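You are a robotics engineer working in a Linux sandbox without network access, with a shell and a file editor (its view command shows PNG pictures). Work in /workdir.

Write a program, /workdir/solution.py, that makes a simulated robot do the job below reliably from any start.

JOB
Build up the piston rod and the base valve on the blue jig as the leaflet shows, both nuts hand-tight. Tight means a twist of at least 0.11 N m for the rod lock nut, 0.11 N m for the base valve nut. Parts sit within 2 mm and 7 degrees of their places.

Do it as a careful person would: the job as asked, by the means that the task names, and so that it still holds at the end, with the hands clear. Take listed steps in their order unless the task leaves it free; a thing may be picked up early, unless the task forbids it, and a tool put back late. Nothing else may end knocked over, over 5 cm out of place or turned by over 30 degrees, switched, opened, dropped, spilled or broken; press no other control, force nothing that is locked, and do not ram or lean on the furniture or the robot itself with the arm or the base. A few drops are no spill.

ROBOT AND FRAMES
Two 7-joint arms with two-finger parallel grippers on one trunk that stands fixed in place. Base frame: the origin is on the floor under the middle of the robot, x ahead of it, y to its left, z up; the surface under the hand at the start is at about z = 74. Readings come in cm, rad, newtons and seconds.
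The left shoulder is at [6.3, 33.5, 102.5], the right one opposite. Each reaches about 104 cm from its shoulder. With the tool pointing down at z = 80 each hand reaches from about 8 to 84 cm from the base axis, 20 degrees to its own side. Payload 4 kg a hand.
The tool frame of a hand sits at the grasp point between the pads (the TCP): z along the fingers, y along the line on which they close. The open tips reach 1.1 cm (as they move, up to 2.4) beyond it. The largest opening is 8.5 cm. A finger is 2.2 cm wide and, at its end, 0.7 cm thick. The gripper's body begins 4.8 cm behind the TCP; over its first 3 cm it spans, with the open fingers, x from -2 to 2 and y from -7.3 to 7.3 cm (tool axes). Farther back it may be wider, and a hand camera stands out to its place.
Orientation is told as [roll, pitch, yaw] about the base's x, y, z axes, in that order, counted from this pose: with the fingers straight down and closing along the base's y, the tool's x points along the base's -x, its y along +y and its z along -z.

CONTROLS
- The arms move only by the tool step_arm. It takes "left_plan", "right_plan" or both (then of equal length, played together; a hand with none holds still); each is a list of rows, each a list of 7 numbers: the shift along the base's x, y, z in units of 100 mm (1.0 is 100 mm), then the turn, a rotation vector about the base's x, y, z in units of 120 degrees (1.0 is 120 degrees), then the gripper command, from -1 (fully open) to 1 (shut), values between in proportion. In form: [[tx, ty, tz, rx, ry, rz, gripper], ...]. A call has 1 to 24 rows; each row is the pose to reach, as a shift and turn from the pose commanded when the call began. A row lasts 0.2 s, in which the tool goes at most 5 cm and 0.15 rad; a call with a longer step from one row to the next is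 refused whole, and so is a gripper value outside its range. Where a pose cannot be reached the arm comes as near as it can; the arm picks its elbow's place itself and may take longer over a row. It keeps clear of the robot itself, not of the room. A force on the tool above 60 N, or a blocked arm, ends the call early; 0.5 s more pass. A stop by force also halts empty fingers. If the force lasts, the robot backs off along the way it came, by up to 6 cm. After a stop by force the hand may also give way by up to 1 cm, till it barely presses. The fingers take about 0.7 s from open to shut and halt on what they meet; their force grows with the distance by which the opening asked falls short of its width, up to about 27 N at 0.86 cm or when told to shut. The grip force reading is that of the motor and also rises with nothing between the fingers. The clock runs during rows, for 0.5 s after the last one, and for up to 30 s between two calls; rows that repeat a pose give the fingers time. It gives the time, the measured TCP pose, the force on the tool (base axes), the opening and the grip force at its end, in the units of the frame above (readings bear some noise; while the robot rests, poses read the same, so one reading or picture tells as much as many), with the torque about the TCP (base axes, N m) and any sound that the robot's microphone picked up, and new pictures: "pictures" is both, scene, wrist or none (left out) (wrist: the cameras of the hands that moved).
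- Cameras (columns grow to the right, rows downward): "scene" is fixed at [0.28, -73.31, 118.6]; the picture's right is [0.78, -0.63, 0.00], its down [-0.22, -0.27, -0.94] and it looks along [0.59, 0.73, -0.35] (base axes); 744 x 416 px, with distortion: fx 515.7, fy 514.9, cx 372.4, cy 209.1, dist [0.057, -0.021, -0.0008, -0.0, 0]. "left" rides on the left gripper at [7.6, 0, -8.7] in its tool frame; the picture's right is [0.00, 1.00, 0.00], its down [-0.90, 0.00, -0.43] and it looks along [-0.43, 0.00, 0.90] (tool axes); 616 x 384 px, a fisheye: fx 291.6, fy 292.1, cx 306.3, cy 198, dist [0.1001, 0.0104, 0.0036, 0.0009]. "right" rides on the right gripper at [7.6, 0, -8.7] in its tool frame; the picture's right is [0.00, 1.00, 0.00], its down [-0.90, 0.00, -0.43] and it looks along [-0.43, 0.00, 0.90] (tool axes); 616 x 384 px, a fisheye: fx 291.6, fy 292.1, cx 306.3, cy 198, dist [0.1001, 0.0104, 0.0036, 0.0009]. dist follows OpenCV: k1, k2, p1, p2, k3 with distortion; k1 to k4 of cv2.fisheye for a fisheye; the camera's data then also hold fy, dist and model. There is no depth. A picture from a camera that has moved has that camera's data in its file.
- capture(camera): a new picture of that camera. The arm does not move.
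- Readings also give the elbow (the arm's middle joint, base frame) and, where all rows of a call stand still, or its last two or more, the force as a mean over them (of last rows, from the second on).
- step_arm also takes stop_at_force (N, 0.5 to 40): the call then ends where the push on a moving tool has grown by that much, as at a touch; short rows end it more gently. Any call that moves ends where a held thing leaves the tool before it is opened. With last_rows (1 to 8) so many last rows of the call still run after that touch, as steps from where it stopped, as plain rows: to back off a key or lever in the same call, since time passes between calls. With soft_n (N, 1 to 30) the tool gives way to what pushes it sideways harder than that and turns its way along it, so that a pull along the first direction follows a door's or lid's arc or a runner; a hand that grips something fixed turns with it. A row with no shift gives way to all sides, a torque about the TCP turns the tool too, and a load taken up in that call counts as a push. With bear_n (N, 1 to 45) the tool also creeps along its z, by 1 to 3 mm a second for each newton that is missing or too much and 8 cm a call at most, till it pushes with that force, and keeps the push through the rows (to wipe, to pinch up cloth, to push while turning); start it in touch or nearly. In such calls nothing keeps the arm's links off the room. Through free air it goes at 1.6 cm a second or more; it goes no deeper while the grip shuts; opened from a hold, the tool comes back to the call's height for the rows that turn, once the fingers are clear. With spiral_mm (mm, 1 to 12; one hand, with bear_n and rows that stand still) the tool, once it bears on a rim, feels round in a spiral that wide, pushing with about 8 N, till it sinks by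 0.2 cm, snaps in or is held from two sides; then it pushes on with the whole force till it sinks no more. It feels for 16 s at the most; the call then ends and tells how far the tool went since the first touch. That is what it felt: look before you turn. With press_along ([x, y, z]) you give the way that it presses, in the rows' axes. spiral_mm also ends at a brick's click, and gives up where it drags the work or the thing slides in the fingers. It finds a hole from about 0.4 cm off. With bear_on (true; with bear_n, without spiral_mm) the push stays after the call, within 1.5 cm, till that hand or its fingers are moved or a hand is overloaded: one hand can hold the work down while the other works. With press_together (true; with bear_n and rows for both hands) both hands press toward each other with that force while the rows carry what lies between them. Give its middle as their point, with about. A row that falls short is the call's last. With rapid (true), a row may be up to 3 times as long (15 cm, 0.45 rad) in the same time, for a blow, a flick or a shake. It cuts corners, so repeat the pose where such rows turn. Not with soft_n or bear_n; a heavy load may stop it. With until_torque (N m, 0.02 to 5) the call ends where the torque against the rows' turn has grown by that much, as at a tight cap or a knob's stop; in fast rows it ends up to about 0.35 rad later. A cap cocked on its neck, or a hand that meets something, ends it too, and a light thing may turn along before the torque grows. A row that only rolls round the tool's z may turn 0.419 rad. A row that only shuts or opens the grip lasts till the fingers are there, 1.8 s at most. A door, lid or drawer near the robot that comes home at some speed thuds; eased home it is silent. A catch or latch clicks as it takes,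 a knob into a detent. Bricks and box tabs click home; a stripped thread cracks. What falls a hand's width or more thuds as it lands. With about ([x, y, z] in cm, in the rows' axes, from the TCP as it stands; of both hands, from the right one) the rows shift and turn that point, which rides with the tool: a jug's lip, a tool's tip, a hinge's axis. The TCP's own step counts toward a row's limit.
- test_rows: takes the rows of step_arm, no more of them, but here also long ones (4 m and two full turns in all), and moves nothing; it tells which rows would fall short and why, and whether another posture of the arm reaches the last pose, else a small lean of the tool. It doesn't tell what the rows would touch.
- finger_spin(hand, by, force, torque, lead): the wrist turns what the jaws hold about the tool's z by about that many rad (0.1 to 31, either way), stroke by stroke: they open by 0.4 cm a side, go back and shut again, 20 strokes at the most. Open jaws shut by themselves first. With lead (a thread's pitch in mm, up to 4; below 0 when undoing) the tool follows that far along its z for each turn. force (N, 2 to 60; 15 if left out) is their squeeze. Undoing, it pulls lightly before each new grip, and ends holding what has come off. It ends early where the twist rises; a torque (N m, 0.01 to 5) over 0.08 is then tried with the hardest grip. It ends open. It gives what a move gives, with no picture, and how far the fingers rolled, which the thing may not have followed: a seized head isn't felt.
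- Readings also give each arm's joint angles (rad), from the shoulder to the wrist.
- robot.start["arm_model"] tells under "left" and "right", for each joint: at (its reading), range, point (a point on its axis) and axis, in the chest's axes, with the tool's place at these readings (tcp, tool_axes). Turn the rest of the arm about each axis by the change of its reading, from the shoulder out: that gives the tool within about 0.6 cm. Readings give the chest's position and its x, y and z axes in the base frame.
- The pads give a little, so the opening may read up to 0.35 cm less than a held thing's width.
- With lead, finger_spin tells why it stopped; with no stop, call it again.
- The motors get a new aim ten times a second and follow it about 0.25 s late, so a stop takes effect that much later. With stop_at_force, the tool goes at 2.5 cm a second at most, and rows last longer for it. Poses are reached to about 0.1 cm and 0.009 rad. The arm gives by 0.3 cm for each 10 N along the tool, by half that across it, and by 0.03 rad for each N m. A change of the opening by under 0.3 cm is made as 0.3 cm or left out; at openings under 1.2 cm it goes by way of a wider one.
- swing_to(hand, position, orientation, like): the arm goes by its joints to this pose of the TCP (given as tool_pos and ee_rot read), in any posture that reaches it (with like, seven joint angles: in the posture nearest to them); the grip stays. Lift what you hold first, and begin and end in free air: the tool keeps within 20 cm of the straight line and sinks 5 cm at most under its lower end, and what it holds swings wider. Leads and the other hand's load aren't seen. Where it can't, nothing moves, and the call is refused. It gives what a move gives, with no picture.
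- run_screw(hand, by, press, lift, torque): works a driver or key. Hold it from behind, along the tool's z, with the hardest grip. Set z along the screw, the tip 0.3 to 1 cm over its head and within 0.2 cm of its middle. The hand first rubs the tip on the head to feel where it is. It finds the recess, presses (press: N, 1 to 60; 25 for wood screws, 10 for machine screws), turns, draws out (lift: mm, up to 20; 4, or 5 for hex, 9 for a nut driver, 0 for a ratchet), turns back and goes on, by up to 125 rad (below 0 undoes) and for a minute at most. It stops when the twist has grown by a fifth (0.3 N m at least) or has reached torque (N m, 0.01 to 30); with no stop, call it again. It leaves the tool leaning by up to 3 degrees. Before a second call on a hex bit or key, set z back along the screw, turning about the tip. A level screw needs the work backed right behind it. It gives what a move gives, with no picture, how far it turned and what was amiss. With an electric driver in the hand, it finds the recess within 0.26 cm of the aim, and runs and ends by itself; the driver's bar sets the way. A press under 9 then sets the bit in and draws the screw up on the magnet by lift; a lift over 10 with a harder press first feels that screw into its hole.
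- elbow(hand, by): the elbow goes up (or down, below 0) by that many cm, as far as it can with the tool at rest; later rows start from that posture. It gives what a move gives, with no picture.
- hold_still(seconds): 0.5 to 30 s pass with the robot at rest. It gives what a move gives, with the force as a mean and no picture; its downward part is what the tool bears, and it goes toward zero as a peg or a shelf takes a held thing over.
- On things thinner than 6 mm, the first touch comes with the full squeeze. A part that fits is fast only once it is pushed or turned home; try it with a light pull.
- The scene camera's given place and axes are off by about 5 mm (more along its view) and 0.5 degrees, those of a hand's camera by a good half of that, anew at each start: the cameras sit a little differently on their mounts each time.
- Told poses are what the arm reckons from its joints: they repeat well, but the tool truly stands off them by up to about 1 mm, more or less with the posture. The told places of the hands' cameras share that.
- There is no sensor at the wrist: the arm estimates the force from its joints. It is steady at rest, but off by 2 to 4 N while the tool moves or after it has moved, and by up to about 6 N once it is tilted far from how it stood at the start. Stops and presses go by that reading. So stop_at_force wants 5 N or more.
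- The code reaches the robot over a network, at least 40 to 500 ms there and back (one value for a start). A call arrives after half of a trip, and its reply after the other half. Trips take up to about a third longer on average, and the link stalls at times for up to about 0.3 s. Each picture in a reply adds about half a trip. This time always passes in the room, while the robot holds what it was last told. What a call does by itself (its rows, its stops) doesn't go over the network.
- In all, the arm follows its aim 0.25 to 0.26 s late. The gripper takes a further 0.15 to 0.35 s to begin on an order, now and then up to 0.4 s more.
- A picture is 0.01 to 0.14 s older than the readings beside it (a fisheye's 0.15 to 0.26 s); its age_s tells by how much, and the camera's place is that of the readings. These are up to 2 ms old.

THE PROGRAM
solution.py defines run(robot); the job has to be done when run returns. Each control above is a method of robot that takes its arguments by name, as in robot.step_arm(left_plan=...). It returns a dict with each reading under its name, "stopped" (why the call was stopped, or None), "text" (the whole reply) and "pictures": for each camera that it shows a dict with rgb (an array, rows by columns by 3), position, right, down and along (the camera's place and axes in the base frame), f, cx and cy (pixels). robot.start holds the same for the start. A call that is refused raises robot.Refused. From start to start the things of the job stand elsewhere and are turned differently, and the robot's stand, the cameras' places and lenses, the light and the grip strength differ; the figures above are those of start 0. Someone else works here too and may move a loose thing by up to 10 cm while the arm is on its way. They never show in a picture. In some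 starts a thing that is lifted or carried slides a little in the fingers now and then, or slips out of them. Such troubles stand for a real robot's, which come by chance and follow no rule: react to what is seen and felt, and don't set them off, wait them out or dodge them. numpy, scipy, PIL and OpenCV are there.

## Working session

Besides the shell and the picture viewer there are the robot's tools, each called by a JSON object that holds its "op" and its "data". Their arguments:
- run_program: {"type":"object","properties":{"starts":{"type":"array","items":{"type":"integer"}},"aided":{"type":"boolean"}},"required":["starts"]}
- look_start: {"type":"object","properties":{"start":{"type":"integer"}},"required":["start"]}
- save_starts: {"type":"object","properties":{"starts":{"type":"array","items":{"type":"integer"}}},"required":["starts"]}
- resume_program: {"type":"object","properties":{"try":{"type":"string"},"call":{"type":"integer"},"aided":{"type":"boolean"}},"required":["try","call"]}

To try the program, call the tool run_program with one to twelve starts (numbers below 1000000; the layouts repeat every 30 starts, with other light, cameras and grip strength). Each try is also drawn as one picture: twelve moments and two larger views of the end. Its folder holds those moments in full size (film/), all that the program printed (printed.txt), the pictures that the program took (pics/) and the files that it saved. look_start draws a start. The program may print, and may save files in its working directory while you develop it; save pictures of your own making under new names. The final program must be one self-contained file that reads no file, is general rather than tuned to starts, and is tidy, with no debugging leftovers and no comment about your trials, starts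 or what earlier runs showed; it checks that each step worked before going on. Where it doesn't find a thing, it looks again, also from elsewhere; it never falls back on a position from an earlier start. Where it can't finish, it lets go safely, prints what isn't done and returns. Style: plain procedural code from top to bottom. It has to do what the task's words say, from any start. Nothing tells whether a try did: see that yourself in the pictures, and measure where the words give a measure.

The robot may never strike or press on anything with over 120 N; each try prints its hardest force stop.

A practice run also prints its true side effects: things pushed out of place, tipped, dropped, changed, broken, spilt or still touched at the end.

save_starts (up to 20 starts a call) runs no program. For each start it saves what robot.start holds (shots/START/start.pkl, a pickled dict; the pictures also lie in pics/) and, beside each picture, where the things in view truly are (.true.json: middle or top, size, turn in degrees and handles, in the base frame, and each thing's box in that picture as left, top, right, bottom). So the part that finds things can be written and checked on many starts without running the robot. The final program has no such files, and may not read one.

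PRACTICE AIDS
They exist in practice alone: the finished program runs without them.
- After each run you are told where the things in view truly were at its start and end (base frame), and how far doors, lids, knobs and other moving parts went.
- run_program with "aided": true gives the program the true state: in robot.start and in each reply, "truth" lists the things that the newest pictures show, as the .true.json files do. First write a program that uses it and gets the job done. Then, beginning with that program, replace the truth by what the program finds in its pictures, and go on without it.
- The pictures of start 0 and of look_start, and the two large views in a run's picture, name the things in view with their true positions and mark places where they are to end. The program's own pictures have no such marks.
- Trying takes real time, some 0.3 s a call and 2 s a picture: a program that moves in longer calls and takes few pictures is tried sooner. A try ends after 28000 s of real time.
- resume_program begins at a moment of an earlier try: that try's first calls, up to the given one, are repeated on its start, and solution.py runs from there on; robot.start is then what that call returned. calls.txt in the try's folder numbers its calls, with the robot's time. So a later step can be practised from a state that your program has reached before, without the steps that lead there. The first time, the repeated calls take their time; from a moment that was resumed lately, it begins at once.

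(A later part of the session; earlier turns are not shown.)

```bash
cd /workdir/dev; cat p3_plan.py
```

```text
# ---------------------------------------------------------------- choosing poses

def finger_reach(width):
    return np.sqrt(5.749 ** 2 - (width / 2 - 0.57) ** 2) - 3.3


def grip_point(width, tilt):
    """Where a part's axis passes between the pads, level with their lowest corners, in the tool's frame."""
    ahead = 1.1 * max(1 - tilt / 38, 0) * heading(tilt)
    return np.array([ahead[0] - 1.1, 0.0, finger_reach(width) + ahead[1]])


def pose_for(xy, z, azimuth, tilt, width):
    """The pose that puts the grip point at this place."""
    return pose_with(grip_point(width, tilt), np.array([*xy, z]), azimuth, tilt)


def hand_spheres(width):
    """Spheres (x, y, z, radius in the tool's frame) that cover the fingers, gripper, camera and wrist."""
    tip, half = finger_reach(width), width / 2
    chains = [((0, 0, -9.5, 4.2), (0, 0, -31, 5.2), 8), ((-3.6, 0, -8.8, 2.2), (-3.6, 0, -10.2, 2.2), 2),
              ((4, 0, -12, 1.3), (8.3, 0, -10, 2.1), 4), ((6.8, -3.2, -15.3, 2.2), (6.8, 3.2, -15.3, 2.2), 4)]
    for side in (-1, 1):
        knuckle, joint = (0, side * (half + 1.1), tip - 4, 1.4), (0, side * 5.6, -6.3, 1.8)
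        chains += [((x, side * (half + 0.35), tip - 0.3, 0.45), knuckle, 7) for x in (-0.8, 0, 0.8)]
        chains += [(knuckle, joint, 6), (joint, (0, 0, -7, 2.5), 4)]
    return np.vstack([np.linspace(*chain) for chain in chains])


def block(xy, top, radius=0.0, half=(0.0, 0.0), angle=0.0):
    """A thing that stands on the bench, as an upright box with rounded corners."""
    return [*xy, *half, *heading(angle), radius, top]


def gaps(spheres, blocks):
    """The gap between each sphere (x, y, z, radius) and each block."""
    spheres, blocks = np.array(spheres)[:, None], np.array(blocks)
    dx, dy = spheres[..., 0] - blocks[:, 0], spheres[..., 1] - blocks[:, 1]
    along = np.abs(dx * blocks[:, 4] + dy * blocks[:, 5]) - blocks[:, 2]
    across = np.abs(dy * blocks[:, 4] - dx * blocks[:, 5]) - blocks[:, 3]
    aside = np.maximum(np.hypot(np.maximum(along, 0), np.maximum(across, 0)) - blocks[:, 6], 0)
    return np.hypot(aside, np.maximum(spheres[..., 2] - blocks[:, 7], 0)) - spheres[..., 3]


def clearance(hand, poses, width, blocks, load=0.0):
    """The least gap between the blocks and the hand, the forearm or a load of this radius, at any of these poses."""
    local, spheres = np.vstack([hand_spheres(width), [-0.5, 0, finger_reach(width) - 0.5, load]]), []
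    for pose in poses:
        axes = tool_axes(*pose[3:])
        spheres.append(np.c_[pose[:3] + local[:, :3] @ axes.T, local[:, 3]])
        spheres.append(np.linspace([*(pose[:3] - 31 * axes[:, 2]), 5.5], [*arm_posture(hand, pose)[2], 5.5], 7))
    return gaps(np.vstack(spheres), blocks).min()


def strain(hand, pose):
    """How awkward a pose is for the arm; infinite where it is out of reach."""
    joints, span, _ = arm_posture(hand, pose)
    if not 28 < span < 72.6 or abs(joints[5]) > 1.92 or abs(joints[6]) > 2.8 or abs(joints[0]) > 2:
        return np.inf
    return 0.3 * joints[6] ** 2 + 0.3 * joints[5] ** 2 + 0.02 * (max(span - 62, 0) ** 2 + max(38 - span, 0) ** 2)


def post_place(post):
    return on_plate(now.jig, POSTS[post][0], 0)


def blocks_for(hand, but=None):
    """All that this hand has to keep clear of, without the post or the thing that it is going to and what that lies on."""
    (foot, low, high), goal = now.leaflet, getattr(but, "xy", np.zeros(2))
    blocks = [block((foot + k + 10, (low + high) / 2), TABLE + 2.2 * k + 2.5, 0, (10.5, (high - low) / 2 + 0.7))
              for k in range(12)]
    blocks += [block(plate[0], top, 0, np.divide(size, 2), plate[1]) for plate, size, top in
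               ((now.jig, JIG_SIZE, JIG_TOP), (now.board, BOARD_SIZE, BOARD_TOP)) if ground(goal) != top]
    blocks += [block(peg, PEG_TOP, 0.55) for peg in pegs() if np.linalg.norm(peg - goal) > 0.7]
    blocks += [block(screw[:2], SCREW_TOP + 0.2, 0.5) for screw in screws_of(now.jig)]
    blocks += [block(post_place("rod"), CLAMP_TOP, 0, (2.4, 2.4), now.jig[1]), block(rest_pose(hand)[:2] * [1, -1], 150, 9)]
    stacked = [("rod", POSTS["rod"][1], 0.6), ("nest", POSTS["nest"][1], 1.6)]
    stacked += [(post, TABLE + seat + PARTS[name].height, PARTS[name].size / 2) for name, post, seat in now.done]
    blocks += [block(post_place(post), top, radius) for post, top, radius in stacked
               if but not in list(POSTS) or POSTS[post][0] != POSTS[but][0]]
    for thing in now.things:
        size, height = PARTS[thing.name][:2]
        if thing.lean != 0:
            size, height = size + height, max(size, height)
        if thing is not but:
            blocks.append(block(thing.xy, thing.foot + height, size / 2))
    return blocks


def way_cost(hand, way, widths, blocks):
    """What speaks against a way whose stretches are gone with these openings; infinite where it is barred."""
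    cost = max(strain(hand, pose) for pose in way[1:])
    if not np.isfinite(cost + strain(hand, way[0])):
        return np.inf
    gap = min(clearance(hand, np.linspace(start, end, 4), width, blocks) for start, end, width in zip(way, way[1:], widths))
    return cost + 2 * max(2.2 - gap, 0) ** 2 if gap > 0.1 else np.inf


def above(xy, pose):
    """The pose that has the camera straight over this place, as high and turned as in the given pose."""
    return camera_over(*xy, pose[2] + (tool_axes(*pose[3:]) @ CAMERA_PLACE)[2], *pose[3:])


def lift_for(thing):
    """How far above a thing's foot the pads' corners can take it."""
    return max(PARTS[thing.name].lift, float(ground(thing.xy)) - thing.foot)


def way_to_bench(hand, thing, azimuth, tilt, plumb_view=False):
    """Entry, viewing pose, hover and grip for a thing that stands upright."""
    grip, hover = (pose_for(thing.xy, z, azimuth, tilt, PARTS[thing.name].width) for z in (thing.foot + lift_for(thing), HOVER))
    viewing = above(thing.xy, hover) if plumb_view or thing.name == "cone spring" else hover
    return [entry_over(hand, viewing), viewing, hover, grip]


def way_between(hand, start, goal, width, load):
    """A free way for a load that keeps low over the bench, with one corner at which it changes height; or None."""
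    (low, high), blocks = sorted((start, goal), key=lambda pose: pose[2]), blocks_for(hand)
    corners = [low[:2]] + [high[:2] + away * heading(angle) for away in (6, 11, 17, 24) for angle in range(0, 360, 30)]
    corners.sort(key=lambda xy: 0.4 * np.linalg.norm(xy - low[:2]) + np.linalg.norm(xy - high[:2]))
    needed = np.clip(clearance(hand, [start, goal], width, blocks, load) - 0.1, 0.1, 1.2)
    for xy in corners:
        way = [np.r_[xy, start[2], high[3:]], np.r_[xy, goal[2], high[3:]], goal]
        poses = line_through([start, *way], 2, 5)
        if all(np.isfinite(strain(hand, pose)) for pose in poses) and clearance(hand, poses, width, blocks, load) > needed:
            return way
    return None


def release_height(step):
    """How low the pads' corners go before the part is let go."""
    part, top, seat = PARTS[step[0]], POSTS[step[1]][1], TABLE + step[2]
    return seat + part.lift if step[1] == "nest" else max(seat + max(part.lift, 0) + 0.25, top - 12)


def way_to_post(hand, step, xy, azimuth, tilt):
    """Entry, a pose short of the post, a pose over it, and the pose where the part is let go."""
    part = PARTS[step[0]]
    over = pose_for(xy, POSTS[step[1]][1] + max(part.lift, 0) + 0.8, azimuth, tilt, part.width)
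    short = shifted(over, *-6 * heading(azimuth), 0.5)
    return [entry_over(hand, short), short, over, pose_for(xy, release_height(step), azimuth, tilt, part.width)]


def post_cost(hand, step, azimuth, tilt, blocks):
    way = way_to_post(hand, step, post_place(step[1]), azimuth, tilt)
    if step[0].endswith("nut"):
        stroke = [np.r_[way[-1][:3], azimuth + turn, 0] for turn in range(-120, 61, 15)]
        spin = arm_posture(hand, way[-1])[0][6] + SIDE[hand] * np.radians([-60, 120])
        if np.abs(spin).max() > 2.75 or clearance(hand, stroke, 3, blocks) < 0.5:
            return np.inf
    return way_cost(hand, way, [PARTS[step[0]].width + 1.2] * 3, blocks)


def tilts_for(step):
    """Nuts are turned with the hand as upright as the reach allows; a long way down the rod needs a leaning hand."""
    name, post, seat = step
    if name == "cone spring":
        return 0, 4, 7
    if not name.endswith("nut"):
        return (38, 33, 44, 50) if post == "rod" and TABLE + seat < SHOULDER else (38, 30, 46, 22)
    for tilt, hand, azimuth in product((0, 1.5, 3), SIDE, range(-60, 61, 10)):
        if np.isfinite(post_cost(hand, step, azimuth, tilt, blocks_for(hand, post))):
            return [tilt]
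    return [4.5]


def spares_for(thing):
    """By how much the jaws may be wider than the thing as they go down; the cone spring is wedged between them."""
    return (0,) if thing.name == "cone spring" and thing.lean == 0 else (0.9, 0.5)


def is_barred(thing, hand, azimuth, tilt):
    """Whether a grip like this one has failed before."""
    return any(hand == other and abs(wrap(azimuth - pose[3])) < 25 and abs(tilt - pose[4]) < 10 for other, pose in thing.barred)


def choose(things, tilts, step=None):
    """The best thing, hand, tilt and azimuths with which to take one of the things and to do the step, or None."""
    best, plan, azimuths = np.inf, None, np.arange(0, 360, 10)
    for tilt, hand in product(tilts, SIDE):
        blocks = blocks_for(hand, step and step[1])
        puts = np.array([post_cost(hand, step, wrap(now.jig[1] + 90 + a), tilt, blocks) if step else 0 for a in azimuths])
        for thing, azimuth, spare in product(things, azimuths, spares_for(things[0])):
            hexagon = step is not None and thing.corner is not None
            if hexagon and tilt < 5 and azimuth % 60:
                continue
            fitting = np.where((azimuths - azimuth) % 60 == 0, puts, np.inf) if hexagon and tilt > 5 else puts
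            cost = fitting.min() + 0.15 * abs(tilt - tilts[0]) + 0.3 * (hand != now.hand) + 4 * (spare < 0.9)
            azimuth, width = wrap(azimuth + (thing.corner or 0)), PARTS[thing.name].width
            if cost < best and not is_barred(thing, hand, azimuth, tilt):
                way = way_to_bench(hand, thing, azimuth, tilt, step is not None)
                cost += way_cost(hand, way, (width + 3, width + spare, width + spare), blocks_for(hand, thing))
                if cost < best:
                    best, plan = cost, SimpleNamespace(
                        thing=thing, hand=hand, way=way, take=azimuth, put=wrap(now.jig[1] + 90 + azimuths[fitting.argmin()]),
                        tilt=tilt, width=width, spare=spare, point=grip_point(width, tilt), lift=lift_for(thing),
                        rest=max(lift_for(thing), 0.06), lie=(0, 0))
    return plan


def choose_views(xy):
    """The hand and the poses from which this place is best seen from above and from all sides."""
    best, choice = np.inf, (None, [])
    for z, hand, azimuth in product((92, 100, 112), SIDE, range(-120, 121, 30)):
        blocks, shifts = blocks_for(hand), (z - TABLE) * np.array([heading(azimuth), heading(azimuth + 90)])
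        poses = [camera_over(*xy + np.dot(shift, shifts), z, azimuth, tilt) for *shift, tilt in
                 ((0, 0, 15), (-0.75, 0, 52), (0, 0.7, 12), (0, -0.7, 12), (0.5, 0, -12))]
        costs = np.array([way_cost(hand, [entry_over(hand, poses[0]), poses[0], pose], (WIDE, WIDE), blocks) for pose in poses])
        cost = np.minimum(costs, 8).sum() + 0.8 * z
        if cost < best and np.isfinite(costs[0]):
            best, choice = cost, (hand, [pose for pose, cost in zip(poses, costs) if np.isfinite(cost)])
    return choice


def turns_for(thing):
    """Ways to turn a fallen thing: cost, azimuth, width, the tilts for taking it and for laying it down,
    its lean as it is let go, and how it then comes to lie, counted from the hand's azimuth."""
    size, height = PARTS[thing.name][:2]
    period, slack = 360 if thing.name in ONE_WAY else 180, 0.9 * np.degrees(np.arctan2(size, height)) - 8
    grips = [(thing.toward, thing.lean), (thing.toward + 180, -thing.lean)]
    if thing.lean % 180 == 0:
        grips = [(azimuth, lean) for azimuth in range(0, 360, 30) for lean in {thing.lean, -thing.lean}]
    turns = set()
    for (azimuth, lean), first, most in product(grips, range(-52, 69, 8), (40, 52, 60, 68)):
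        goals = (0, 0, slack), (0, np.copysign(period, lean), slack), (12, np.copysign(90, lean), 10), (24, lean, 1)
        for cost, goal, allowed in goals:
            last = np.clip(first + lean - goal, 8 - most, 8 + most)
            left = lean - last + first
            if abs(left - goal) < allowed:
                turns.add((cost + 4 * (abs(left - goal) / allowed) ** 2, azimuth, size, first, last, left, (0, goal % period)))
        if abs(abs(lean) - 90) < 30:
            turns.add((26, azimuth + 90, height, first, first, abs(lean), (-90, lean)))
    return sorted(turns)


def headroom(point, width, tilt):
    """How high over the ground a point between the pads has to be for the pads' corners and the hand to stay above it."""
    body, (cos, sin) = hand_spheres(width)[:18], heading(tilt)
    corner = (finger_reach(width) - point[2]) * cos + point[0] * sin + 1.1 * abs(sin)
    return max(corner, (body[:, 3] + 0.5 + (body[:, 2] - point[2]) * cos - (body[:, 0] - point[0]) * sin).max())


def choose_turn(thing, best=np.inf):
    """The best way to take a thing however it lies, and to lay it down upright or else nearer to that; or None."""
    (size, height), plan, blocks = PARTS[thing.name][:2], None, {hand: blocks_for(hand, thing) for hand in SIDE}
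    middle = resting(rims(thing.name, thing.toward, thing.lean), thing.xy)
    room = middle[2] - ground(thing.xy) - 0.1
    for (effort, azimuth, width, first, last, lean, lie), hand in product(turns_for(thing), SIDE):
        if effort >= best or is_barred(thing, hand, azimuth, first) or np.isinf(strain(hand, pose_for(thing.xy, middle[2], azimuth, first, 2))):
            continue
        depth = -rims(thing.name, 0, lean)[..., 2].min()
        for back, aside, spare in product((1, 0.5, 0.2), (0, -0.45, 0.45, -0.85, 0.85), (1.1, 0.6)):
            point = np.array([aside, 0, finger_reach(width) - back])
            rest = max(headroom(point, width, last), depth) + 0.1
            cost = effort + (2 + 4 * height / size) * (rest - depth) + abs(aside) + 0.2 / back + 3 * (spare < 1)
            if cost < best and headroom(point, width, first) < room:
                grip = pose_with(point, middle, wrap(azimuth), first)
                way = [entry_over(hand, grip), shifted(grip, dz=5), grip]
                cost += way_cost(hand, way, [width + spare] * 2, blocks[hand])
                if cost < best:
                    best, plan = cost, SimpleNamespace(thing=thing, hand=hand, way=way, tilt=last, width=width, spare=spare,
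                                                       point=point, lift=None, rest=rest, lie=lie)
    return plan


def choose_place(plan):
    """Where to lay the held part so that the work can go on from there: the thing as it will lie and the way to it, or None."""
    hand, here, step = plan.hand, pose_of(plan.hand), now.todo[0]
    blocks, places = blocks_for(hand), level_grid((54, 0), (20, 52), 4, TABLE).reshape(-1, 3)
    room = gaps(np.c_[places, 0 * places[:, 0]], blocks).min(axis=1)
    reach = np.linalg.norm(places[:, :2] - [6, 33 * SIDE[hand]], axis=1)
    costs = 0.12 * np.linalg.norm(places[:, :2] - here[:2], axis=1) - 2 * np.minimum(room, 9) + np.maximum(np.abs(reach - 52) - 10, 0)
    fallback = None
    for place in places[np.argsort(costs)[:40]]:
        downs = [pose_with(plan.point, place + [0, 0, plan.rest], wrap(here[3] + turn), plan.tilt) for turn in range(-160, 181, 20)]
        ways = [[entry_over(hand, down), shifted(down, dz=5), down] for down in downs]
        efforts = np.array([way_cost(hand, way, [plan.width + 1.2] * 2, blocks) + abs(wrap(way[2][3] - here[3])) / 30 for way in ways])
        for index in np.argsort(efforts)[:min(np.isfinite(efforts).sum(), 6 if plan.lie[1] else 1)]:
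            thing = new_thing(plan.thing.name, place[:2], TABLE, 0)
            thing.toward, thing.lean = leaning(downs[index][3] + plan.lie[0], plan.lie[1])
            if choose([thing], tilts_for(step), step) if thing.lean == 0 else choose_turn(thing, 12 + 12 * (thing.lean > 135)):
                return thing, ways[index]
            fallback = fallback or (thing, ways[index])
    return fallback
```

```bash
cd /workdir/dev; cat p4_job.py
```

```text
# ---------------------------------------------------------------- taking stock

def survey(shift=0):
    """Pictures of the whole bench from above, from the same places as at first unless a shift is given."""
    shift, views, now.surveyed_for = now.vantage + shift, [], now.todo[0]
    for hand, side in SIDE.items():
        poses = [camera_over(x + shift, side * (y + shift), 117, 0, tilt) for x, y, tilt in
                 ((34, 38, 15), (55, 38, 18), (76, 38, 32), (76, 12, 32), (55, 12, 18), (34, 12, 15))]
        travel(hand, poses[0])
        for pose in poses:
            move(hand, pose, width=WIDE)
            views.append(look(hand))
    return views


def bench_map(views):
    grid = level_grid((62, 0), (42, 70), CELL, TABLE + 0.6)
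    return (*fused([mounted(view, now.mount[view["hand"]]) for view in views], grid), grid)


def calibrate(hand):
    """Finds the mount of this hand's camera, and the jig's exact place, from several views of the jig."""
    ahead = np.degrees(np.arctan2(now.jig[0][1] - 33 * SIDE[hand], now.jig[0][0] - 6))
    views = []
    for extra in (0, 4):
        poses = [camera_over(*now.jig[0] - (back + extra) * heading(ahead + turn), z, ahead + turn, tilt + 2 * extra)
                 for back, z, turn, tilt in ((2, 119, 0, 25), (6, 111, -70, 28), (2, 111, 0, 12), (6, 111, 70, 28), (6, 111, 0, 45))]
        travel(hand, entry_over(hand, poses[0]))
        for pose in poses:
            if np.isfinite(strain(hand, pose)):
                move(hand, pose, width=WIDE)
                views.append(look(hand))
        fit = fit_mount(views)
        if fit is not None:
            now.mount[hand], now.jig = fit
            now.jig_for[hand] = now.jig
            return True
    return False


def new_thing(name, xy, foot, lean):
    """A loose part; its lean is 0 when it stands upright, and None while that is not known."""
    return SimpleNamespace(name=name, xy=xy, foot=foot, lean=lean, toward=0.0, corner=None, barred=[], inspected=False)


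def forget(thing):
    now.things = [other for other in now.things if other is not thing]


def known_as(name, xy, foot):
    """The thing of this name that was at this place before, or None."""
    return next((thing for thing in now.things if thing.name == name and np.linalg.norm(thing.xy - xy) < 0.9
                 and (thing.foot == PEG_SEAT) == (foot == PEG_SEAT)), None)


def unlikeness(name, xy, foot, looks):
    """What speaks against a spot being this part; one that has fallen may look quite other than upright."""
    cost = np.nansum(((looks - PARTS[name].spot) / [0.13, 0.07, 0.07, 0.17, 0.1]) ** 2)
    if foot == PEG_SEAT:
        cost += 99 * (PARTS[name].lift > 0)
    else:
        cost = min(cost + 6 * (PARTS[name].lift < 0) + 12 * np.isnan(looks[0]), 20 + np.log1p(cost))
    cost += 12 * sum(name == other and np.linalg.norm(xy - place) < 1.5 for other, place in now.not_there)
    return cost - 8 * (known_as(name, xy, foot) is not None)


def take_stock(views):
    """Finds the leaflet and the disc board, and tells apart the parts that are still to be fitted."""
    tone, seen, grid = bench_map(views)
    bench, first = bare_bench(tone, seen), now.first_map is None
    now.leaflet = now.leaflet or find_leaflet(bench, grid)
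    now.board = find_plate(bare_board(tone, seen), grid, BOARD_SIZE) or now.board
    if now.board is None or now.leaflet is None:
        return False
    now.first_map = tone if first else now.first_map
    spots = [(xy, TABLE, looks) for xy, looks in small_things(tone, seen, bench, grid)]
    spots += [(xy, float(ground(xy)), np.r_[np.nan, tones, np.nan]) for xy, tones in new_patches(tone, seen, bench, grid)
              if all(np.linalg.norm(xy - other) > looks[0] + 0.5 for other, _, looks in spots)]
    views = [mounted(view, now.mount[view["hand"]]) for view in views]
    for peg in pegs():
        around = level_grid(peg, (1, 1), 0.1, PEG_SEAT + 0.2)
        rim = fused(views, around)[0][np.abs(np.linalg.norm(around[..., :2] - peg, axis=-1) - 0.7) < 0.15]
        spots.append((peg, PEG_SEAT, np.r_[np.nan, np.median(rim, axis=0), np.nan]))
    names = [step[0] for step in now.todo]
    costs = np.array([[unlikeness(name, *spot) for name in names] for spot in spots])
    found = [(names[j], *spots[i][:2]) for i, j in zip(*optimize.linear_sum_assignment(np.minimum(costs, 30))) if costs[i, j] < 30]
    now.things = [known_as(name, xy, foot) or new_thing(name, xy, foot, 0 if first or foot == PEG_SEAT else None)
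                  for name, xy, foot in found]
    return True


def get_bearings():
    for now.vantage in (0, -4, 3):
        views = survey()
        tone, _, grid = bench_map(views)
        now.jig = find_jig(tone, grid)
        if now.jig is not None and calibrate("right") and calibrate("left") and take_stock(views):
            return True
    return False


def sight(hand, step, azimuth, tilt):
    """Where the top of the step's post is for this hand, as seen from straight above in its working posture."""
    along, top, radii = POSTS[step[1]]
    key = hand, step[1], round(azimuth / 10), tilt
    if key not in now.sighted:
        xy = on_plate(now.jig_for[hand], along, 0)
        pose = pose_for(xy, top + 2.3, azimuth, tilt, 2)
        arrived = travel(hand, entry_over(hand, above(xy, pose)))
        for _ in range(4):
            if not (arrived and move(hand, above(xy, pose), width=5, hold=2)):
                return xy
            xy, before = round_centre(look(hand), [*xy, top], *radii, 0.12)[:2], xy
            if np.linalg.norm(xy - before) < 0.035:
                break
        now.sighted[key] = xy
    return now.sighted[key]


def inspect(thing):
    """Looks at a thing from close by and from several sides to tell how it lies; forgets it if it is not there."""
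    (hand, poses), name, views = choose_views(thing.xy), thing.name, []
    if poses and len(thing.barred) < 4 and travel(hand, entry_over(hand, poses[0])):
        views = [look(hand) for pose in poses if move(hand, poses[0], pose, width=WIDE, hold=1)]
        move(hand, poses[0], entry_over(hand, poses[0]))
    lie = fit_outline(views, name, thing.xy) if views else None
    if lie is None:
        now.not_there.append((name, thing.xy))
        forget(thing)
        return
    xy, toward, lean = lie
    if lean > (135 if name in MARKS else 180 if name in ONE_WAY else 90):
        toward, lean = toward + 180, 180 - lean
    if lean < 15 or lean > 165:
        lean = 0 if lean < 15 and (name not in MARKS or shows_mark(views, name, xy)) else 180
    if np.linalg.norm(xy - thing.xy) > 0.5:
        thing.barred = []
    thing.xy, thing.foot, thing.toward, thing.lean, thing.corner, thing.inspected = xy, float(ground(xy)), toward, lean, None, True


# ---------------------------------------------------------------- taking a part

def place_in_hand(plan, view):
    """Where the held part's axis and foot belong."""
    place = view["tcp"] + view["tool"] @ plan.point
    return place[:2], place[2] - plan.lift


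def holds(plan):
    """Whether the part is between the fingers; the cone spring's light grip tells nothing, so its purple is looked for."""
    if plan.thing.name == "cone spring" and plan.thing.lean == 0:
        view = look(plan.hand)
        xy, foot = place_in_hand(plan, view)
        return (rings(view, [*xy, foot + 0.6], (0.6, 0.7, 0.8, 0.9, 1.0))[..., :2] > 0.4).all(axis=-1).mean() > 0.4
    return max(plan.width - 0.75, 0.12) < opening(plan.hand) < plan.width + 0.45


def strangers_near(view, thing):
    grid = level_grid(thing.xy, (12, 12), CELL, TABLE + 0.6)
    tone, seen = sample(view, grid)
    places = [xy for xy, _ in small_things(tone, seen, bare_bench(tone, seen), grid) if np.linalg.norm(xy - thing.xy) < 7]
    return any(min(np.linalg.norm(xy - known.xy) for known in now.things) > 1.5 for xy in places)


def wedge(hand, grip):
    """Slides the pads down the cone spring's flanks till they bear lightly, as a squeeze would shoot it out."""
    free = opening(hand)
    for height in np.arange(0.35, -0.12, -0.05):
        lower(hand, shifted(grip, dz=height), 0.2, 12)
        if now.reply[hand + "_finger_force"] >= 1.2 or opening(hand) > free + 0.07:
            return


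def grasp(plan, hover, grip):
    """Goes down over the thing, takes it between the fingers and lifts it; tells whether it came along."""
    hand, thing, width = plan.hand, plan.thing, plan.width
    cone, thin = thing.name == "cone spring" and thing.lean == 0, plan.lift == 0
    if move(hand, hover, width=width + plan.spare, hold=4) and lower(hand, shifted(grip, dz=0.6), 0.4, 9):
        if cone:
            wedge(hand, grip)
        else:
            if thin:
                lower(hand, shifted(grip, dz=-0.4), 0.05, 5)
            elif not lower(hand, grip, 0.15, 9):
                move(hand, shifted(pose_of(hand), dz=0.1))
            jaws(hand, max(width - 1, 0))
            if not holds(plan):
                jaws(hand, width + plan.spare)
        move(hand, shifted(grip, dz=2), step=0.3)
    move(hand, hover, step=1.5)
    if holds(plan):
        forget(thing)
        return True
    thing.lean = None
    thing.barred.append((hand, grip))
    return False


def take(plan):
    """Makes sure of the planned thing from close by and lifts it; where it is not as planned, notes that instead."""
    thing, hand, (entry, viewing) = plan.thing, plan.hand, plan.way[:2]
    if not (travel(hand, entry) and move(hand, viewing, width=plan.width + 3, hold=1)):
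        thing.barred.append((hand, viewing))
        return False
    view, crowded = look(hand), False
    xy = part_centre(view, thing.name, thing.xy, thing.foot, 0.84)
    shift, thing.xy = np.linalg.norm(xy - thing.xy), xy
    if face_share(view, thing.name, xy, thing.foot) < (0.35 if thing.inspected else 0.7):
        thing.lean = None
    elif now.surveyed_for is not now.todo[0] and strangers_near(view, thing):
        crowded = True
    elif thing.name.endswith(("nut", "bolt")) and thing.corner is None:
        thing.corner = corner_heading(view, [*xy, thing.foot + 0.7], 0.92)
    elif shift < 0.6 and grasp(plan, *way_to_bench(hand, thing, plan.take, plan.tilt)[2:]):
        return True
    move(hand, viewing, entry)
    if crowded:
        take_stock(survey())
    return False


def carry(plan, goal):
    """Takes the held part to a pose, low over the bench where such a way is free; tells whether the hand got there."""
    hand = plan.hand
    way = way_between(hand, pose_of(hand), goal, plan.width, PARTS[plan.thing.name].size / 2)
    if way is not None and move(hand, *way, step=3, hold=1):
        if np.abs(now.reply[hand + "_joint angles"] - arm_posture(hand, goal)[0]).max() < 1.8:
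            return True
    return holds(plan) and travel(hand, entry_over(hand, goal)) and move(hand, goal, step=3, hold=1)


def set_down(plan):
    """Lays the held part on a free place of the bench, or back where it was if there is none."""
    hand, back = plan.hand, (plan.thing, [plan.way[0], *plan.way[-2:]])
    thing, (entry, hover, down) = choose_place(plan) or back
    carry(plan, hover)
    if not holds(plan):
        take_stock(survey())
        return
    if lower(hand, shifted(down, dz=1), 0.4, 9):
        lower(hand, down, 0.1, 6)
    jaws(hand, plan.width + 1.2)
    move(hand, hover, entry, step=2)
    thing.lean = None if plan.lift is None else 0
    now.things.append(thing)


def turn_over(thing):
    """Tries to lay a thing, however it lies, upright on a free place; tells whether there is any way to take it."""
    plan = choose_turn(thing)
    if plan is None:
        return False
    if not travel(plan.hand, plan.way[0]):
        thing.barred.append((plan.hand, plan.way[0]))
    elif grasp(plan, *plan.way[1:]):
        set_down(plan)
    return True


def stand_up(name):
    """Sees to it that a part of this name is known to stand upright; tells whether that came about."""
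    shifts = [0, -4, 0, 3, 0, 0]
    for _ in range(24):
        things = [thing for thing in now.things if thing.name == name]
        if any(thing.lean == 0 for thing in things):
            return True
        if not things and not shifts:
            break
        if not things:
            take_stock(survey(shifts.pop(0)))
        elif things[0].lean is None:
            inspect(things[0])
        elif not turn_over(things[0]):
            break
    return False


# ---------------------------------------------------------------- fitting a part

def offset_in_hand(plan):
    """How far the held part's middle lies from its place between the pads; an upright hand's camera tells that only sideways."""
    view, across = look(plan.hand), heading(plan.put + 90)
    xy, foot = place_in_hand(plan, view)
    offset = part_centre(view, plan.thing.name, xy, foot, 0 if plan.thing.name == "valve bolt" else 0.6) - xy
    return offset if plan.tilt > 15 else across * (offset @ across)


def held_at(plan, foot, shift=0.0, twist=0.0):
    """The pose that has the held part on its post's axis, with its foot at this height."""
    return pose_for(plan.post + shift, foot + plan.lift, plan.put + twist, plan.tilt, plan.width)


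def ease_past(plan, ledge, lowest, hexagon):
    """Lowers the held part slowly past a ledge; where it catches, lifts it and tries a little to the side."""
    end = max(ledge - 0.7, lowest)
    for count, (radius, angle) in enumerate(NUDGES):
        shift, twist = radius * heading(plan.put + angle), hexagon * (0, 5, -5)[count % 3]
        move(plan.hand, at_height(pose_of(plan.hand), held_at(plan, ledge + 0.35)[2]), held_at(plan, ledge + 0.35, shift, twist))
        lower(plan.hand, held_at(plan, end, shift, twist), 0.08, 7)
        if pose_of(plan.hand)[2] < held_at(plan, end)[2] + 0.2:
            plan.post, plan.put = plan.post + shift, plan.put + twist
            return True
    return False


def thread_on(plan, step):
    """Slides the held part down its post, with care at the tip and at the rod's shoulder; tells whether it got to its seat."""
    lowest = release_height(step) - plan.lift
    for ledge in [POSTS[step[1]][1]] + [SHOULDER] * (step[1] == "rod" and lowest < SHOULDER):
        lower(plan.hand, held_at(plan, ledge + 0.35), 0.45, 10)
        if not ease_past(plan, ledge, lowest, step[1] == "nest"):
            return False
    any(lower(plan.hand, held_at(plan, lowest), 0.4, force) for force in (10, 10, 16))
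    return pose_of(plan.hand)[2] < held_at(plan, lowest)[2] + 0.4


def run_down(hand, start, way):
    """Turns the nut stroke by stroke; it is tight when, at the end of its way, it forces the shut jaws apart (0.2 N m or more)."""
    sunk = 0.0
    for _ in range(32):
        jaws(hand, 0)
        if opening(hand) < NUT_FLATS - 0.3:
            return False
        free = opening(hand) < NUT_FLATS + 0.1
        move(hand, shifted(start, dz=-sunk - PITCH / 3))
        for _ in range(3):
            roll(hand, -40)
            if free and opening(hand) > NUT_FLATS + 0.1 and sunk > way - 0.35:
                return True
        sunk = min(sunk + PITCH / 3, way + 0.1)
        jaws(hand, NUT_FLATS + 1)
        roll(hand, wrap(start[3] - pose_of(hand)[3]))
    return False


def screw_on(plan, step):
    """Sets the held nut on the thread and runs it down; tells whether it came tight on its seat."""
    hand, top = plan.hand, POSTS[step[1]][1]
    move(hand, held_at(plan, top + 0.4))
    if lower(hand, held_at(plan, top - 0.55), 0.05, 5) or pose_of(hand)[2] > held_at(plan, top + 0.3)[2]:
        return False
    return run_down(hand, at_height(held_at(plan, top), pose_of(hand)[2]), top - TABLE - step[2])


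def put_on(plan, step):
    """Carries the held part to its post and fits it; tells whether it is in its place."""
    hand, name, axis = plan.hand, plan.thing.name, plan.post
    entry, short, over, _ = way_to_post(hand, step, axis, plan.put, plan.tilt)
    arrived = carry(plan, short)
    if not holds(plan):
        take_stock(survey())
        return False
    offset = offset_in_hand(plan)
    if not arrived or np.linalg.norm(offset) > 0.55:
        set_down(plan)
        return False
    plan.post = axis - offset
    move(hand, at_height(held_at(plan, TABLE), over[2]), step=1.5, hold=1)
    done = screw_on(plan, step) if name.endswith("nut") else thread_on(plan, step)
    held = name.endswith("nut") and done or holds(plan)
    if held and not done:
        move(hand, over, step=0.5)
        move(hand, short)
        set_down(plan)
        return False
    jaws(hand, plan.width + 1.2)
    clear = shifted(over, dz=0.5) if plan.tilt < 15 else shifted(pose_of(hand), dz=0.3)
    move(hand, clear, shifted(clear, *-6 * heading(plan.put), 0.5), step=1.5)
    seen = face_share(look(hand), name, axis, TABLE + step[2], glare=1.4 if held else 0.5)
    move(hand, short, entry)
    if held or (seen > 0.4 and not name.endswith("nut")):
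        return True
    take_stock(survey())
    return False


def fit(step):
    """Does one step of the leaflet; a part that no hand can take as the step needs is first moved to where one can."""
    for _ in range(20):
        if not stand_up(step[0]):
            return False
        things = [thing for thing in now.things if thing.name == step[0] and thing.lean == 0]
        direct = choose(things, tilts_for(step), step)
        plan = direct or choose(things, (0, 7, 38, 30, 46, 22, 54, 14) if step[0] == "cone spring" else (38, 30, 46, 22, 54, 14, 7, 0))
        if plan is None:
            if turn_over(things[0]):
                continue
            return False
        now.hand, plan.post = plan.hand, direct and sight(plan.hand, step, plan.put, plan.tilt)
        if take(plan):
            if not direct:
                set_down(plan)
            elif put_on(plan, step):
                return True
    return False


def run(robot):
    now.robot, now.hand, now.aim = robot, None, {}
    for hand in SIDE:
        note(hand, robot.start)
    now.grip, now.mount = {hand: -1.0 for hand in SIDE}, {hand: np.zeros(6) for hand in SIDE}
    now.todo, now.things, now.not_there, now.sighted, now.jig_for = list(STEPS), [], [], {}, {}
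    now.done, now.leaflet, now.board, now.first_map = [], None, None, None
    if get_bearings():
        while now.todo and fit(now.todo[0]):
            now.done.append(now.todo.pop(0))
    for hand in SIDE:
        park(hand)
    print("Not fitted: " + ", ".join(step[0] for step in now.todo) if now.todo else "All parts are fitted and both nuts are tight.")
```

```bash
cd /workdir/dev; cat tail.py; cat an.py; cat lib.py; cat ins.py; cat build.sh; cat ed.py
```

```text
# ======== dev only
import pickle as _pk, traceback as _tb
np.set_printoptions(precision=2,suppress=True,linewidth=250,legacy='1.25')
_LOG=[]; _TR=[]; _ST=[]; _N=[0]; _TRUTH=[None]; _TARGET=[None]
def _s(x):
    if isinstance(x,dict): return 'view' if 'rgb' in x else 'dict'
    if isinstance(x,SimpleNamespace) and hasattr(x,'take'): return f'<{x.thing.name} {x.thing.xy} {x.hand} t{x.tilt} {x.take:.0f}/{x.put:.0f} post {getattr(x,"post",None)}>'
    if isinstance(x,SimpleNamespace) and hasattr(x,'way'): return f'<turn {x.thing.name} {x.hand} grip {x.way[-1]} -> t{x.tilt:.0f} w{x.width} pt {x.point} rest {x.rest:.2f}>'
    if isinstance(x,SimpleNamespace) and hasattr(x,'lean'): return f'<{x.name} {x.xy} foot {x.foot:.1f} lean {_s(x.lean)} to {x.toward:.0f}>'
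    if isinstance(x,SimpleNamespace): return '<'+' '.join(f'{k}={_s(v)}' for k,v in vars(x).items())+'>'
    if isinstance(x,(list,tuple)): return '('+','.join(_s(v) for v in x[:8])+')'
    if isinstance(x,(float,np.floating)): return '%.2f'%x
    return str(x)
def _t(s): _TR.append('%4d %6.1f %s%s'%(_N[0],now.reply['clock'],' '*len(_ST),s))
def _true(name,xy):
    return ' '.join(f"{t['name']} {t['centre']} yaw {t['yaw']} tilt {t.get('tilt')}" for t in (_TRUTH[0] or []) if np.hypot(*np.subtract(t['centre'][:2],xy))<3.5)
def _wrap(n,enter=False):
    f=globals()[n]
    def g(*a,**k):
        if enter: _t(f'>{n} {_s(a)}')
        _ST.append(n)
        if n=='inspect': _TARGET[0]=(a[0].name,a[0].xy.copy(),_N[0])
        try: r=f(*a,**k)
        finally: _ST.pop()
        _t(f'{n} {"" if enter else _s(a)} -> {_s(r) if n!="survey" else ""}')
        if n=='take_stock': _t('stock '+' '.join(f'{t.name}{t.xy}{"" if t.lean==0 else t.lean}' for t in now.things)+f' board {_s(now.board)} leaflet {_s(now.leaflet)}')
        if n=='fit_outline': _t('truth '+_true(a[1],a[2]))
        if n=='carry': h=a[0].hand; _t(f'elbow off {np.array(now.reply[h+"_elbow"])-arm_posture(h,pose_of(h))[2]} joints {now.reply[h+"_joint angles"]-arm_posture(h,pose_of(h))[0]}')
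        return r
    globals()[n]=g
for _n in ('fit','take','set_down','wedge','thread_on','screw_on','grasp','survey','inspect','put_on'): _wrap(_n,True)
for _n in ('choose','fit_mount','take_stock','sight','part_centre','face_share','corner_heading','offset_in_hand','ease_past','holds','strangers_near','carry','way_between','choose_turn','choose_place','fit_outline'): _wrap(_n)
_look=look
def look(hand):
    v=_look(hand); _LOG.append(dict({k:x for k,x in v.items() if k not in('rgb','tone')},clock=now.reply['clock'],call=_N[0],truth=_TRUTH[0],tag=_ST[-1] if _ST else '',step=now.todo[0] if now.todo else None,sighted=dict(now.sighted),jig=getattr(now,'jig',None),board=getattr(now,'board',None),mount=dict(now.mount),target=_TARGET[0],sum=int(v['rgb'].astype(np.int64).sum()))); return v
_lower=lower
def lower(hand,pose,step,force):
    ok=_lower(hand,pose,step,force)
    if not ok or _ST[-1:]==['wedge']: _t(f'lower{"" if ok else "!"} {hand} want {pose} at {pose_of(hand)} F {now.reply[hand+"_ft_force"]} w {opening(hand)} g {now.reply[hand+"_finger_force"]} {(now.reply["stopped"] or "")[:70]}')
    return ok
_move=move
def move(hand,*t,**k):
    ok=_move(hand,*t,**k)
    if not ok: _t(f'move! {hand} want {np.array(t[-1])} at {pose_of(hand)} F {now.reply[hand+"_ft_force"]} w {opening(hand)} {(now.reply["stopped"] or "")[:110]}')
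    return ok
class _Robot:
    def __init__(s,r): s.r=r; s.Refused=r.Refused; s.start=r.start
    def __getattr__(s,n):
        def g(**k):
            _N[0]+=1
            try: r=getattr(s.r,n)(**k)
            except s.Refused as e: _t(f'REFUSED {n} {str(k)[:200]} {str(e)[:300]}'); raise
            _TRUTH[0]=r.pop('truth',None)
            x=[l for l in r['text'].split('\n') if l and not l.startswith(('left_','right_','chest','clock','left joints','right joints','stopped in'))]
            if n=='finger_spin': h=k['hand']; _t(f'spin {r[h+"_tool_pos"]} yaw {np.degrees(r[h+"_ee_rot"][2]):.0f} F {r[h+"_ft_force"]} w {r[h+"_gripper_width"]} {x}'[:300])
            elif x and not k.get('pictures'): _t(f'text {n} {x}'[:300])
            elif n!='step_arm' and r['stopped']: _t(f'stopped {n} {r["stopped"]}')
            return r
        return g
_run=run
def run(robot):
    try: _run(_Robot(robot))
    except Exception: print(_tb.format_exc()[-900:])
    finally:
        _pk.dump(_LOG,open('views.pkl','wb')); open('trace.txt','w').write('\n'.join(_TR)+'\n')
import sys,re,glob,numpy as np
for d in sorted(glob.glob(f'/workdir/runs/{sys.argv[1]}_*')):
    L=open(d+'/trace.txt').read().split('\n'); out=[]; name=''; n=0; fs=[]
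    for i,l in enumerate(L):
        m=re.search(r'>fit \(\((.*?),',l)
        if m: name=m[1].split()[-1][:6] if 'disc' not in m[1] else m[1][:5]
        m=re.search(r'offset_in_hand .*-> \[ *(\S+) +(\S+) *\]',l)
        if m and np.hypot(float(m[1]),float(m[2]))>.17: out.append(f'{name}:off({m[1]},{m[2]})')
        if 'lower!' in l: n+=1
        if '>thread_on' in l or '>grasp' in l: n=0
        if 'grasp  ->' in l and (n or 'False' in l): out.append(f'{name}:grasp{n}'+('F' if 'False' in l else ''))
        m=re.search(r'ease_past .*>,(\S+?),.*-> (\w+)',l)
        if m:
            if n or m[2]=='False': out.append(f'{name}:{"sh" if m[1].startswith("89") else "tip"}{n}'+('F' if m[2]=='False' else ''))
            n=0
        if 'put_on  -> True' in l:
            k=[x for x in L[i-4:i] if 'face_share' in x]; fs.append(k[-1].split()[-1].lstrip('0') if k else '-')
        if 'put_on  -> False' in l: out.append(f'{name}:PUTFAIL@{l.split()[0]}')
        if 'move!' in l or 'REFUSED' in l: out.append(f'{name}:{"move!" if "move!" in l else "REF"}@{l.split()[0]}')
        if 'heard' in l: out.append(f'{name}:thud')
        if '>survey' in l: out.append('S')
        if '>inspect' in l: out.append('I')
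        if '>set_down' in l: out.append(f'{name}:down')
        if 'way_between' in l and 'None' in l.split('->')[-1]: out.append(f'{name}:noway')
        if 'choose_turn' in l: out.append('T' if 'None' not in l.split('->')[-1] else 'T!')
        m=re.search(r'elbow off \[(.*)\]',l)
        if m:
            e=np.linalg.norm([float(x) for x in m[1].split()])
            if e>8: out.append(f'{name}:el{e:.0f}')
    print(d[-3:],' '.join(out)[:900]); 
    if len(sys.argv)>2: print('    ',' '.join(fs))
import glob as _g
for _f in sorted(_g.glob('/workdir/dev/p[0-9]_*.py')): exec(compile(open(_f).read(),_f,'exec'))
from dio import views,grid as mgrid
import pickle,glob,sys,json
from PIL import Image
def crop(v,xy,z,half=3,n=200):
    g=level_grid(xy,(half,half),2*half/n,z)[::-1,::-1][:n,:n]; p=project(v,g).astype(np.float32)
    return cv2.remap(v['rgb'],p[...,0],p[...,1],cv2.INTER_CUBIC)
def label(im,s):
    im=np.ascontiguousarray(im); cv2.putText(im,s,(2,11),0,.38,(255,255,0),1); return im
import re,time
def restore(run):
    L=open(f'/workdir/runs/{run}/trace.txt').read().split('\n'); num=lambda s:[float(x) for x in re.findall(r'-?\d+\.?\d*(?:e-?\d+)?',s)]
    f=[num(l.split('->')[1]) for l in L if 'fit_mount' in l and 'None' not in l]; now.jig=(np.array(f[-1][6:8]),f[-1][8])
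    s=[l for l in L if ' stock ' in l][0].split(' stock ')[1]; a,b=s.split(' board '); b,c=b.split(' leaflet ')
    now.board=(np.array(num(b)[:2]),num(b)[2]); now.leaflet=num(c); now.done=[]; now.todo=list(STEPS); now.hand=None
    now.things=[new_thing(n.strip(),np.array(num(x)),PEG_SEAT if PARTS[n.strip()].lift<0 else TABLE,0) for n,x in re.findall(r'([a-z -]+)\[(.*?)\]',a)]
from lib import *
import os
def load(run):
    f=f'/tmp/ins_{run}.pkl'
    if os.path.exists(f): return pickle.load(open(f,'rb'))
    out=[]
    for d in sorted(glob.glob(f'/workdir/runs/{run}_*')):
        G={}
        for v in views(d):
            if v['tag']=='inspect': v.pop('tone'); G.setdefault(v['target'][2],[]).append(v)
        out+=[(d[-3:],k,vs) for k,vs in G.items()]
    pickle.dump(out,open(f,'wb')); return out
def prep(vs):
    now.jig,now.board=vs[0]['jig'],vs[0]['board']
    return [dict(v,tone=tones(v['rgb'])) for v in vs]
TN={'small disc':'small valve disc','large disc':'large valve disc'}
def true(vs):
    name,xy,_=vs[0]['target']
    t=[t for v in vs for t in (v['truth'] or []) if t['name']==TN.get(name,name) and np.hypot(*np.subtract(t['centre'][:2],xy))<4]
    return min(t,key=lambda t:np.hypot(*np.subtract(t['centre'][:2],xy))) if t else None
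def zoom(v,p,n=110,half=2.9,outline=None):
    c=project(v,p); s=n/(2*half/np.linalg.norm(p-v['place'])*v['f']*1.1)
    M=np.array([[s,0,n/2-s*c[0]],[0,s,n/2-s*c[1]]]); im=cv2.warpAffine(v['rgb'],M,(n,n),flags=cv2.INTER_CUBIC)
    if outline is not None:
        for k,r in enumerate(outline):
            for q in project(v,r)[::2]*s+M[:,2]:
                if 0<=q[0]<n-1 and 0<=q[1]<n-1: im[int(q[1]+.5),int(q[0]+.5)]=(255,0,255) if k<3 else (255,255,0)
    return im
def tile(st,k,vs,fit,n=110):
    name=vs[0]['target'][0]; m,xy,to,lean=fit[:4]; o=rims(name,to,lean); p=resting(o,xy) if len(xy)==2 else xy
    im=np.zeros((n,n*4+4,3),np.uint8)
    for i,v in enumerate(vs[:4]): im[:,i*n:(i+1)*n]=zoom(v,p,n,max(PARTS[name][:2])*.55+.9,o+p)
    t=true(vs); return label(im,f"{st}@{k} {name} m{m:.2f} lean {lean:.0f} n{len(vs)}"+(f" T{t['tilt']} d{np.hypot(*np.subtract(t['centre'][:2],xy[:2])):.1f}" if t else ''))
if __name__=='__main__':
    D=load(sys.argv[1]); print(len(D)); a,b=int(sys.argv[2]),int(sys.argv[3]); ims=[]
    for st,k,vs in D[a:b]:
        vs=prep(vs); ims.append(tile(st,k,vs,fit_outline(vs,*vs[0]['target'][:2])))
    mgrid(ims,3,'/tmp/a.png')
#!/bin/bash
cd /workdir/dev; if [ "$1" = final ]; then cat p[0-9]_*.py > ../solution.py; else cat p[0-9]_*.py tail.py $1 > ../solution.py; fi; python -m py_compile ../solution.py && wc -l ../solution.py
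def sub(f,*pairs):
    s=open(f).read()
    for a,b in zip(pairs[::2],pairs[1::2]):
        assert s.count(a)==1,(s.count(a),a[:80])
        s=s.replace(a,b)
    open(f,'w').write(s)
def fn(f,name,text):
    import re
    s=open(f).read(); m=re.search(r'^def %s\(.*?(?=^def |^# -----|\Z)'%name,s,re.S|re.M); assert m,name
    tail='\n\n\n' if m.end()<len(s) else '\n'
    s=s[:m.start()]+(text.strip('\n')+tail if text else '')+s[m.end():]; open(f,'w').write(s)
```

```bash
cd /workdir/dev; sed -i 's/elbow off \\\[(.\*)\\\]/elbow off \\[(.*?)\\]/' an.py; python an.py 034; ls /workdir/runs | grep 034; du -sh /workdir/runs; df -h /workdir | tail -1
```

```text
274 S seal:el23 small:el10 piston:REF@299 piston:REF@300 piston:REF@301 piston:REF@303 piston:el25 large:tip2 small:REF@351 small:REF@352 small:REF@353 small:REF@355 small:el26 sleeve:REF@380 sleeve:REF@381 sleeve:REF@382 sleeve:REF@384 nut:down body:REF@620 body:REF@621 body:REF@622 body:REF@624 body:el17
275 S buffer:sh1 seal:REF@127 seal:REF@128 seal:REF@129 seal:REF@131 seal:el22 seal:down seal:el24 seal:PUTFAIL@152 spring:REF@234 spring:REF@235 spring:REF@236 spring:REF@238 spring:el39 collar:REF@265 collar:REF@266 collar:REF@267 collar:REF@269 collar:el16 plate:REF@296 plate:REF@297 plate:REF@298 plate:REF@300 plate:el23 small:REF@324 small:REF@325 small:REF@326 small:REF@328 small:el24 large:REF@352 large:REF@353 large:REF@354 large:REF@356 large:el23 large:REF@402 large:REF@403 large:REF@404 large:REF@406 large:el21 large:tip2 small:REF@434 small:REF@435 small:REF@436 small:REF@438 small:el40 nut:down nut:PUTFAIL@503 bolt:move!@676 bolt:el13 S bolt:PUTFAIL@705 I T bolt:down bolt:thud bolt:move!@726 S I T bolt:down T I T bolt:down T! T! T! T I T bolt:down T I T bolt:down T I T bolt:move!@872 bolt:grasp0F I T bolt:down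 T I T bolt:down T I T bolt:down T I T bolt:down T I T bolt:down T I T
276 S buffer:sh1 bumper:REF@183 bumper:REF@184 bumper:REF@185 bumper:REF@187 collar:REF@237 collar:REF@238 collar:REF@239 collar:REF@241 collar:el23 plate:REF@269 plate:REF@270 plate:REF@271 plate:REF@273 plate:el17 nut:down bolt:REF@598 bolt:REF@599 bolt:REF@600 bolt:REF@602 bolt:el22 large:el9 spring:grasp0F I S I nut:el8
277 S buffer:sh2 cap:REF@86 collar:el10 plate:REF@250 plate:REF@251 plate:REF@252 plate:REF@254 plate:el17 small:REF@278 small:REF@279 small:REF@280 small:REF@282 small:el22 large:REF@306 large:REF@307 large:REF@308 large:REF@310 large:el18 sleeve:REF@395 sleeve:REF@396 sleeve:REF@397 sleeve:REF@399 nut:down nut:el9 large:el18 I nut:down nut:el11
278 S buffer:REF@73 buffer:REF@74 buffer:REF@75 buffer:REF@77 buffer:el26 buffer:sh2 cap:REF@108 cap:REF@109 cap:REF@110 cap:REF@112 cap:el24 piston:REF@324 piston:REF@325 piston:REF@326 piston:REF@328 piston:el22 bolt:el24 body:el9 nut:down
279 S cap:down seal:sh2 spring:REF@214 spring:REF@215 spring:REF@216 spring:REF@218 spring:el18 large:tip2 small:REF@375 small:REF@376 small:REF@377 small:REF@379 small:el20 small:tip2 sleeve:tip2 S bolt:PUTFAIL@637 I bolt:REF@671 bolt:REF@672 bolt:REF@673 bolt:REF@675 bolt:el36 body:move!@702 body:grasp0F I body:move!@725 body:el20 S body:PUTFAIL@754 I body:REF@778 body:REF@779 body:REF@780 body:REF@782 body:el23 I T!
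280 S collar:el9 nut:down body:REF@585 body:REF@586 body:REF@587 body:REF@589 body:el22
281 S buffer:sh2 bush:off(-0.11,0.13) plate:off(-0.16,0.09) large:off(-0.04,0.2) large:off(-0.07,0.17) nut:down nut:el13 body:REF@595 body:REF@596 body:REF@597 body:REF@599 body:el26 large:off(-0.06,0.16) spring:grasp0F I spring:grasp0F I spring:grasp0F I nut:off(-0.,0.18)
282 S bush:el20 bumper:sh2 spring:REF@205 spring:REF@206 spring:REF@207 spring:REF@209 spring:off(-0.21,-0.2) spring:sh2 plate:el10 piston:REF@323 piston:REF@324 piston:REF@325 piston:REF@327 piston:el24 small:REF@371 small:REF@372 small:REF@373 small:REF@375 small:el18 sleeve:REF@399 sleeve:REF@400 sleeve:REF@401 sleeve:REF@403 sleeve:el17 bolt:el19 large:el16
283 S buffer:sh1 seal:sh2 collar:move!@224 S collar:PUTFAIL@253 I collar:REF@278 collar:REF@279 collar:REF@280 collar:REF@282 collar:el21 collar:sh2 small:REF@334 small:REF@335 small:REF@336 small:REF@338 small:el22 piston:REF@388 piston:REF@389 piston:REF@390 piston:REF@392 piston:thud piston:move!@393 S piston:PUTFAIL@421 I piston:REF@448 piston:REF@449 piston:REF@450 piston:REF@452 piston:el17 small:REF@496 small:REF@497 small:REF@498 small:REF@500 small:el23 small:off(-0.18,-0.12) bolt:el16 body:REF@739 body:REF@740 body:REF@741 body:REF@743 body:el40 large:el8
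298 S spring:move!@199 S spring:PUTFAIL@228 I T spring:down spring:el15 I plate:REF@319 plate:REF@320 plate:REF@321 plate:REF@323 plate:el17 small:REF@347 small:REF@348 small:REF@349 small:REF@351 small:el26 large:move!@372 large:grasp0F large:el9 piston:REF@405 piston:REF@406 piston:REF@407 piston:REF@409 piston:el27 bolt:el13 body:REF@680 body:REF@681 body:REF@682 body:REF@684 body:el16 I T large:down I large:off(-0.11,-0.13)
299 S cap:REF@100 cap:REF@101 cap:REF@102 cap:REF@104 cap:el25 seal:REF@131 seal:REF@132 seal:REF@133 seal:REF@135 seal:el26 seal:sh13F spring:REF@233 spring:REF@234 spring:REF@235 spring:REF@237 spring:el25 small:off(-0.12,-0.17) sleeve:REF@410 sleeve:REF@411 sleeve:REF@412 sleeve:REF@414 sleeve:el31 bolt:el12 body:el13 large:el10
034_start274
034_start275
034_start276
034_start277
034_start278
034_start279
034_start280
034_start281
034_start282
034_start283
034_start298
034_start299
2.8G	/workdir/runs
/dev/vda        252G  4.5G   77G   6% /
```

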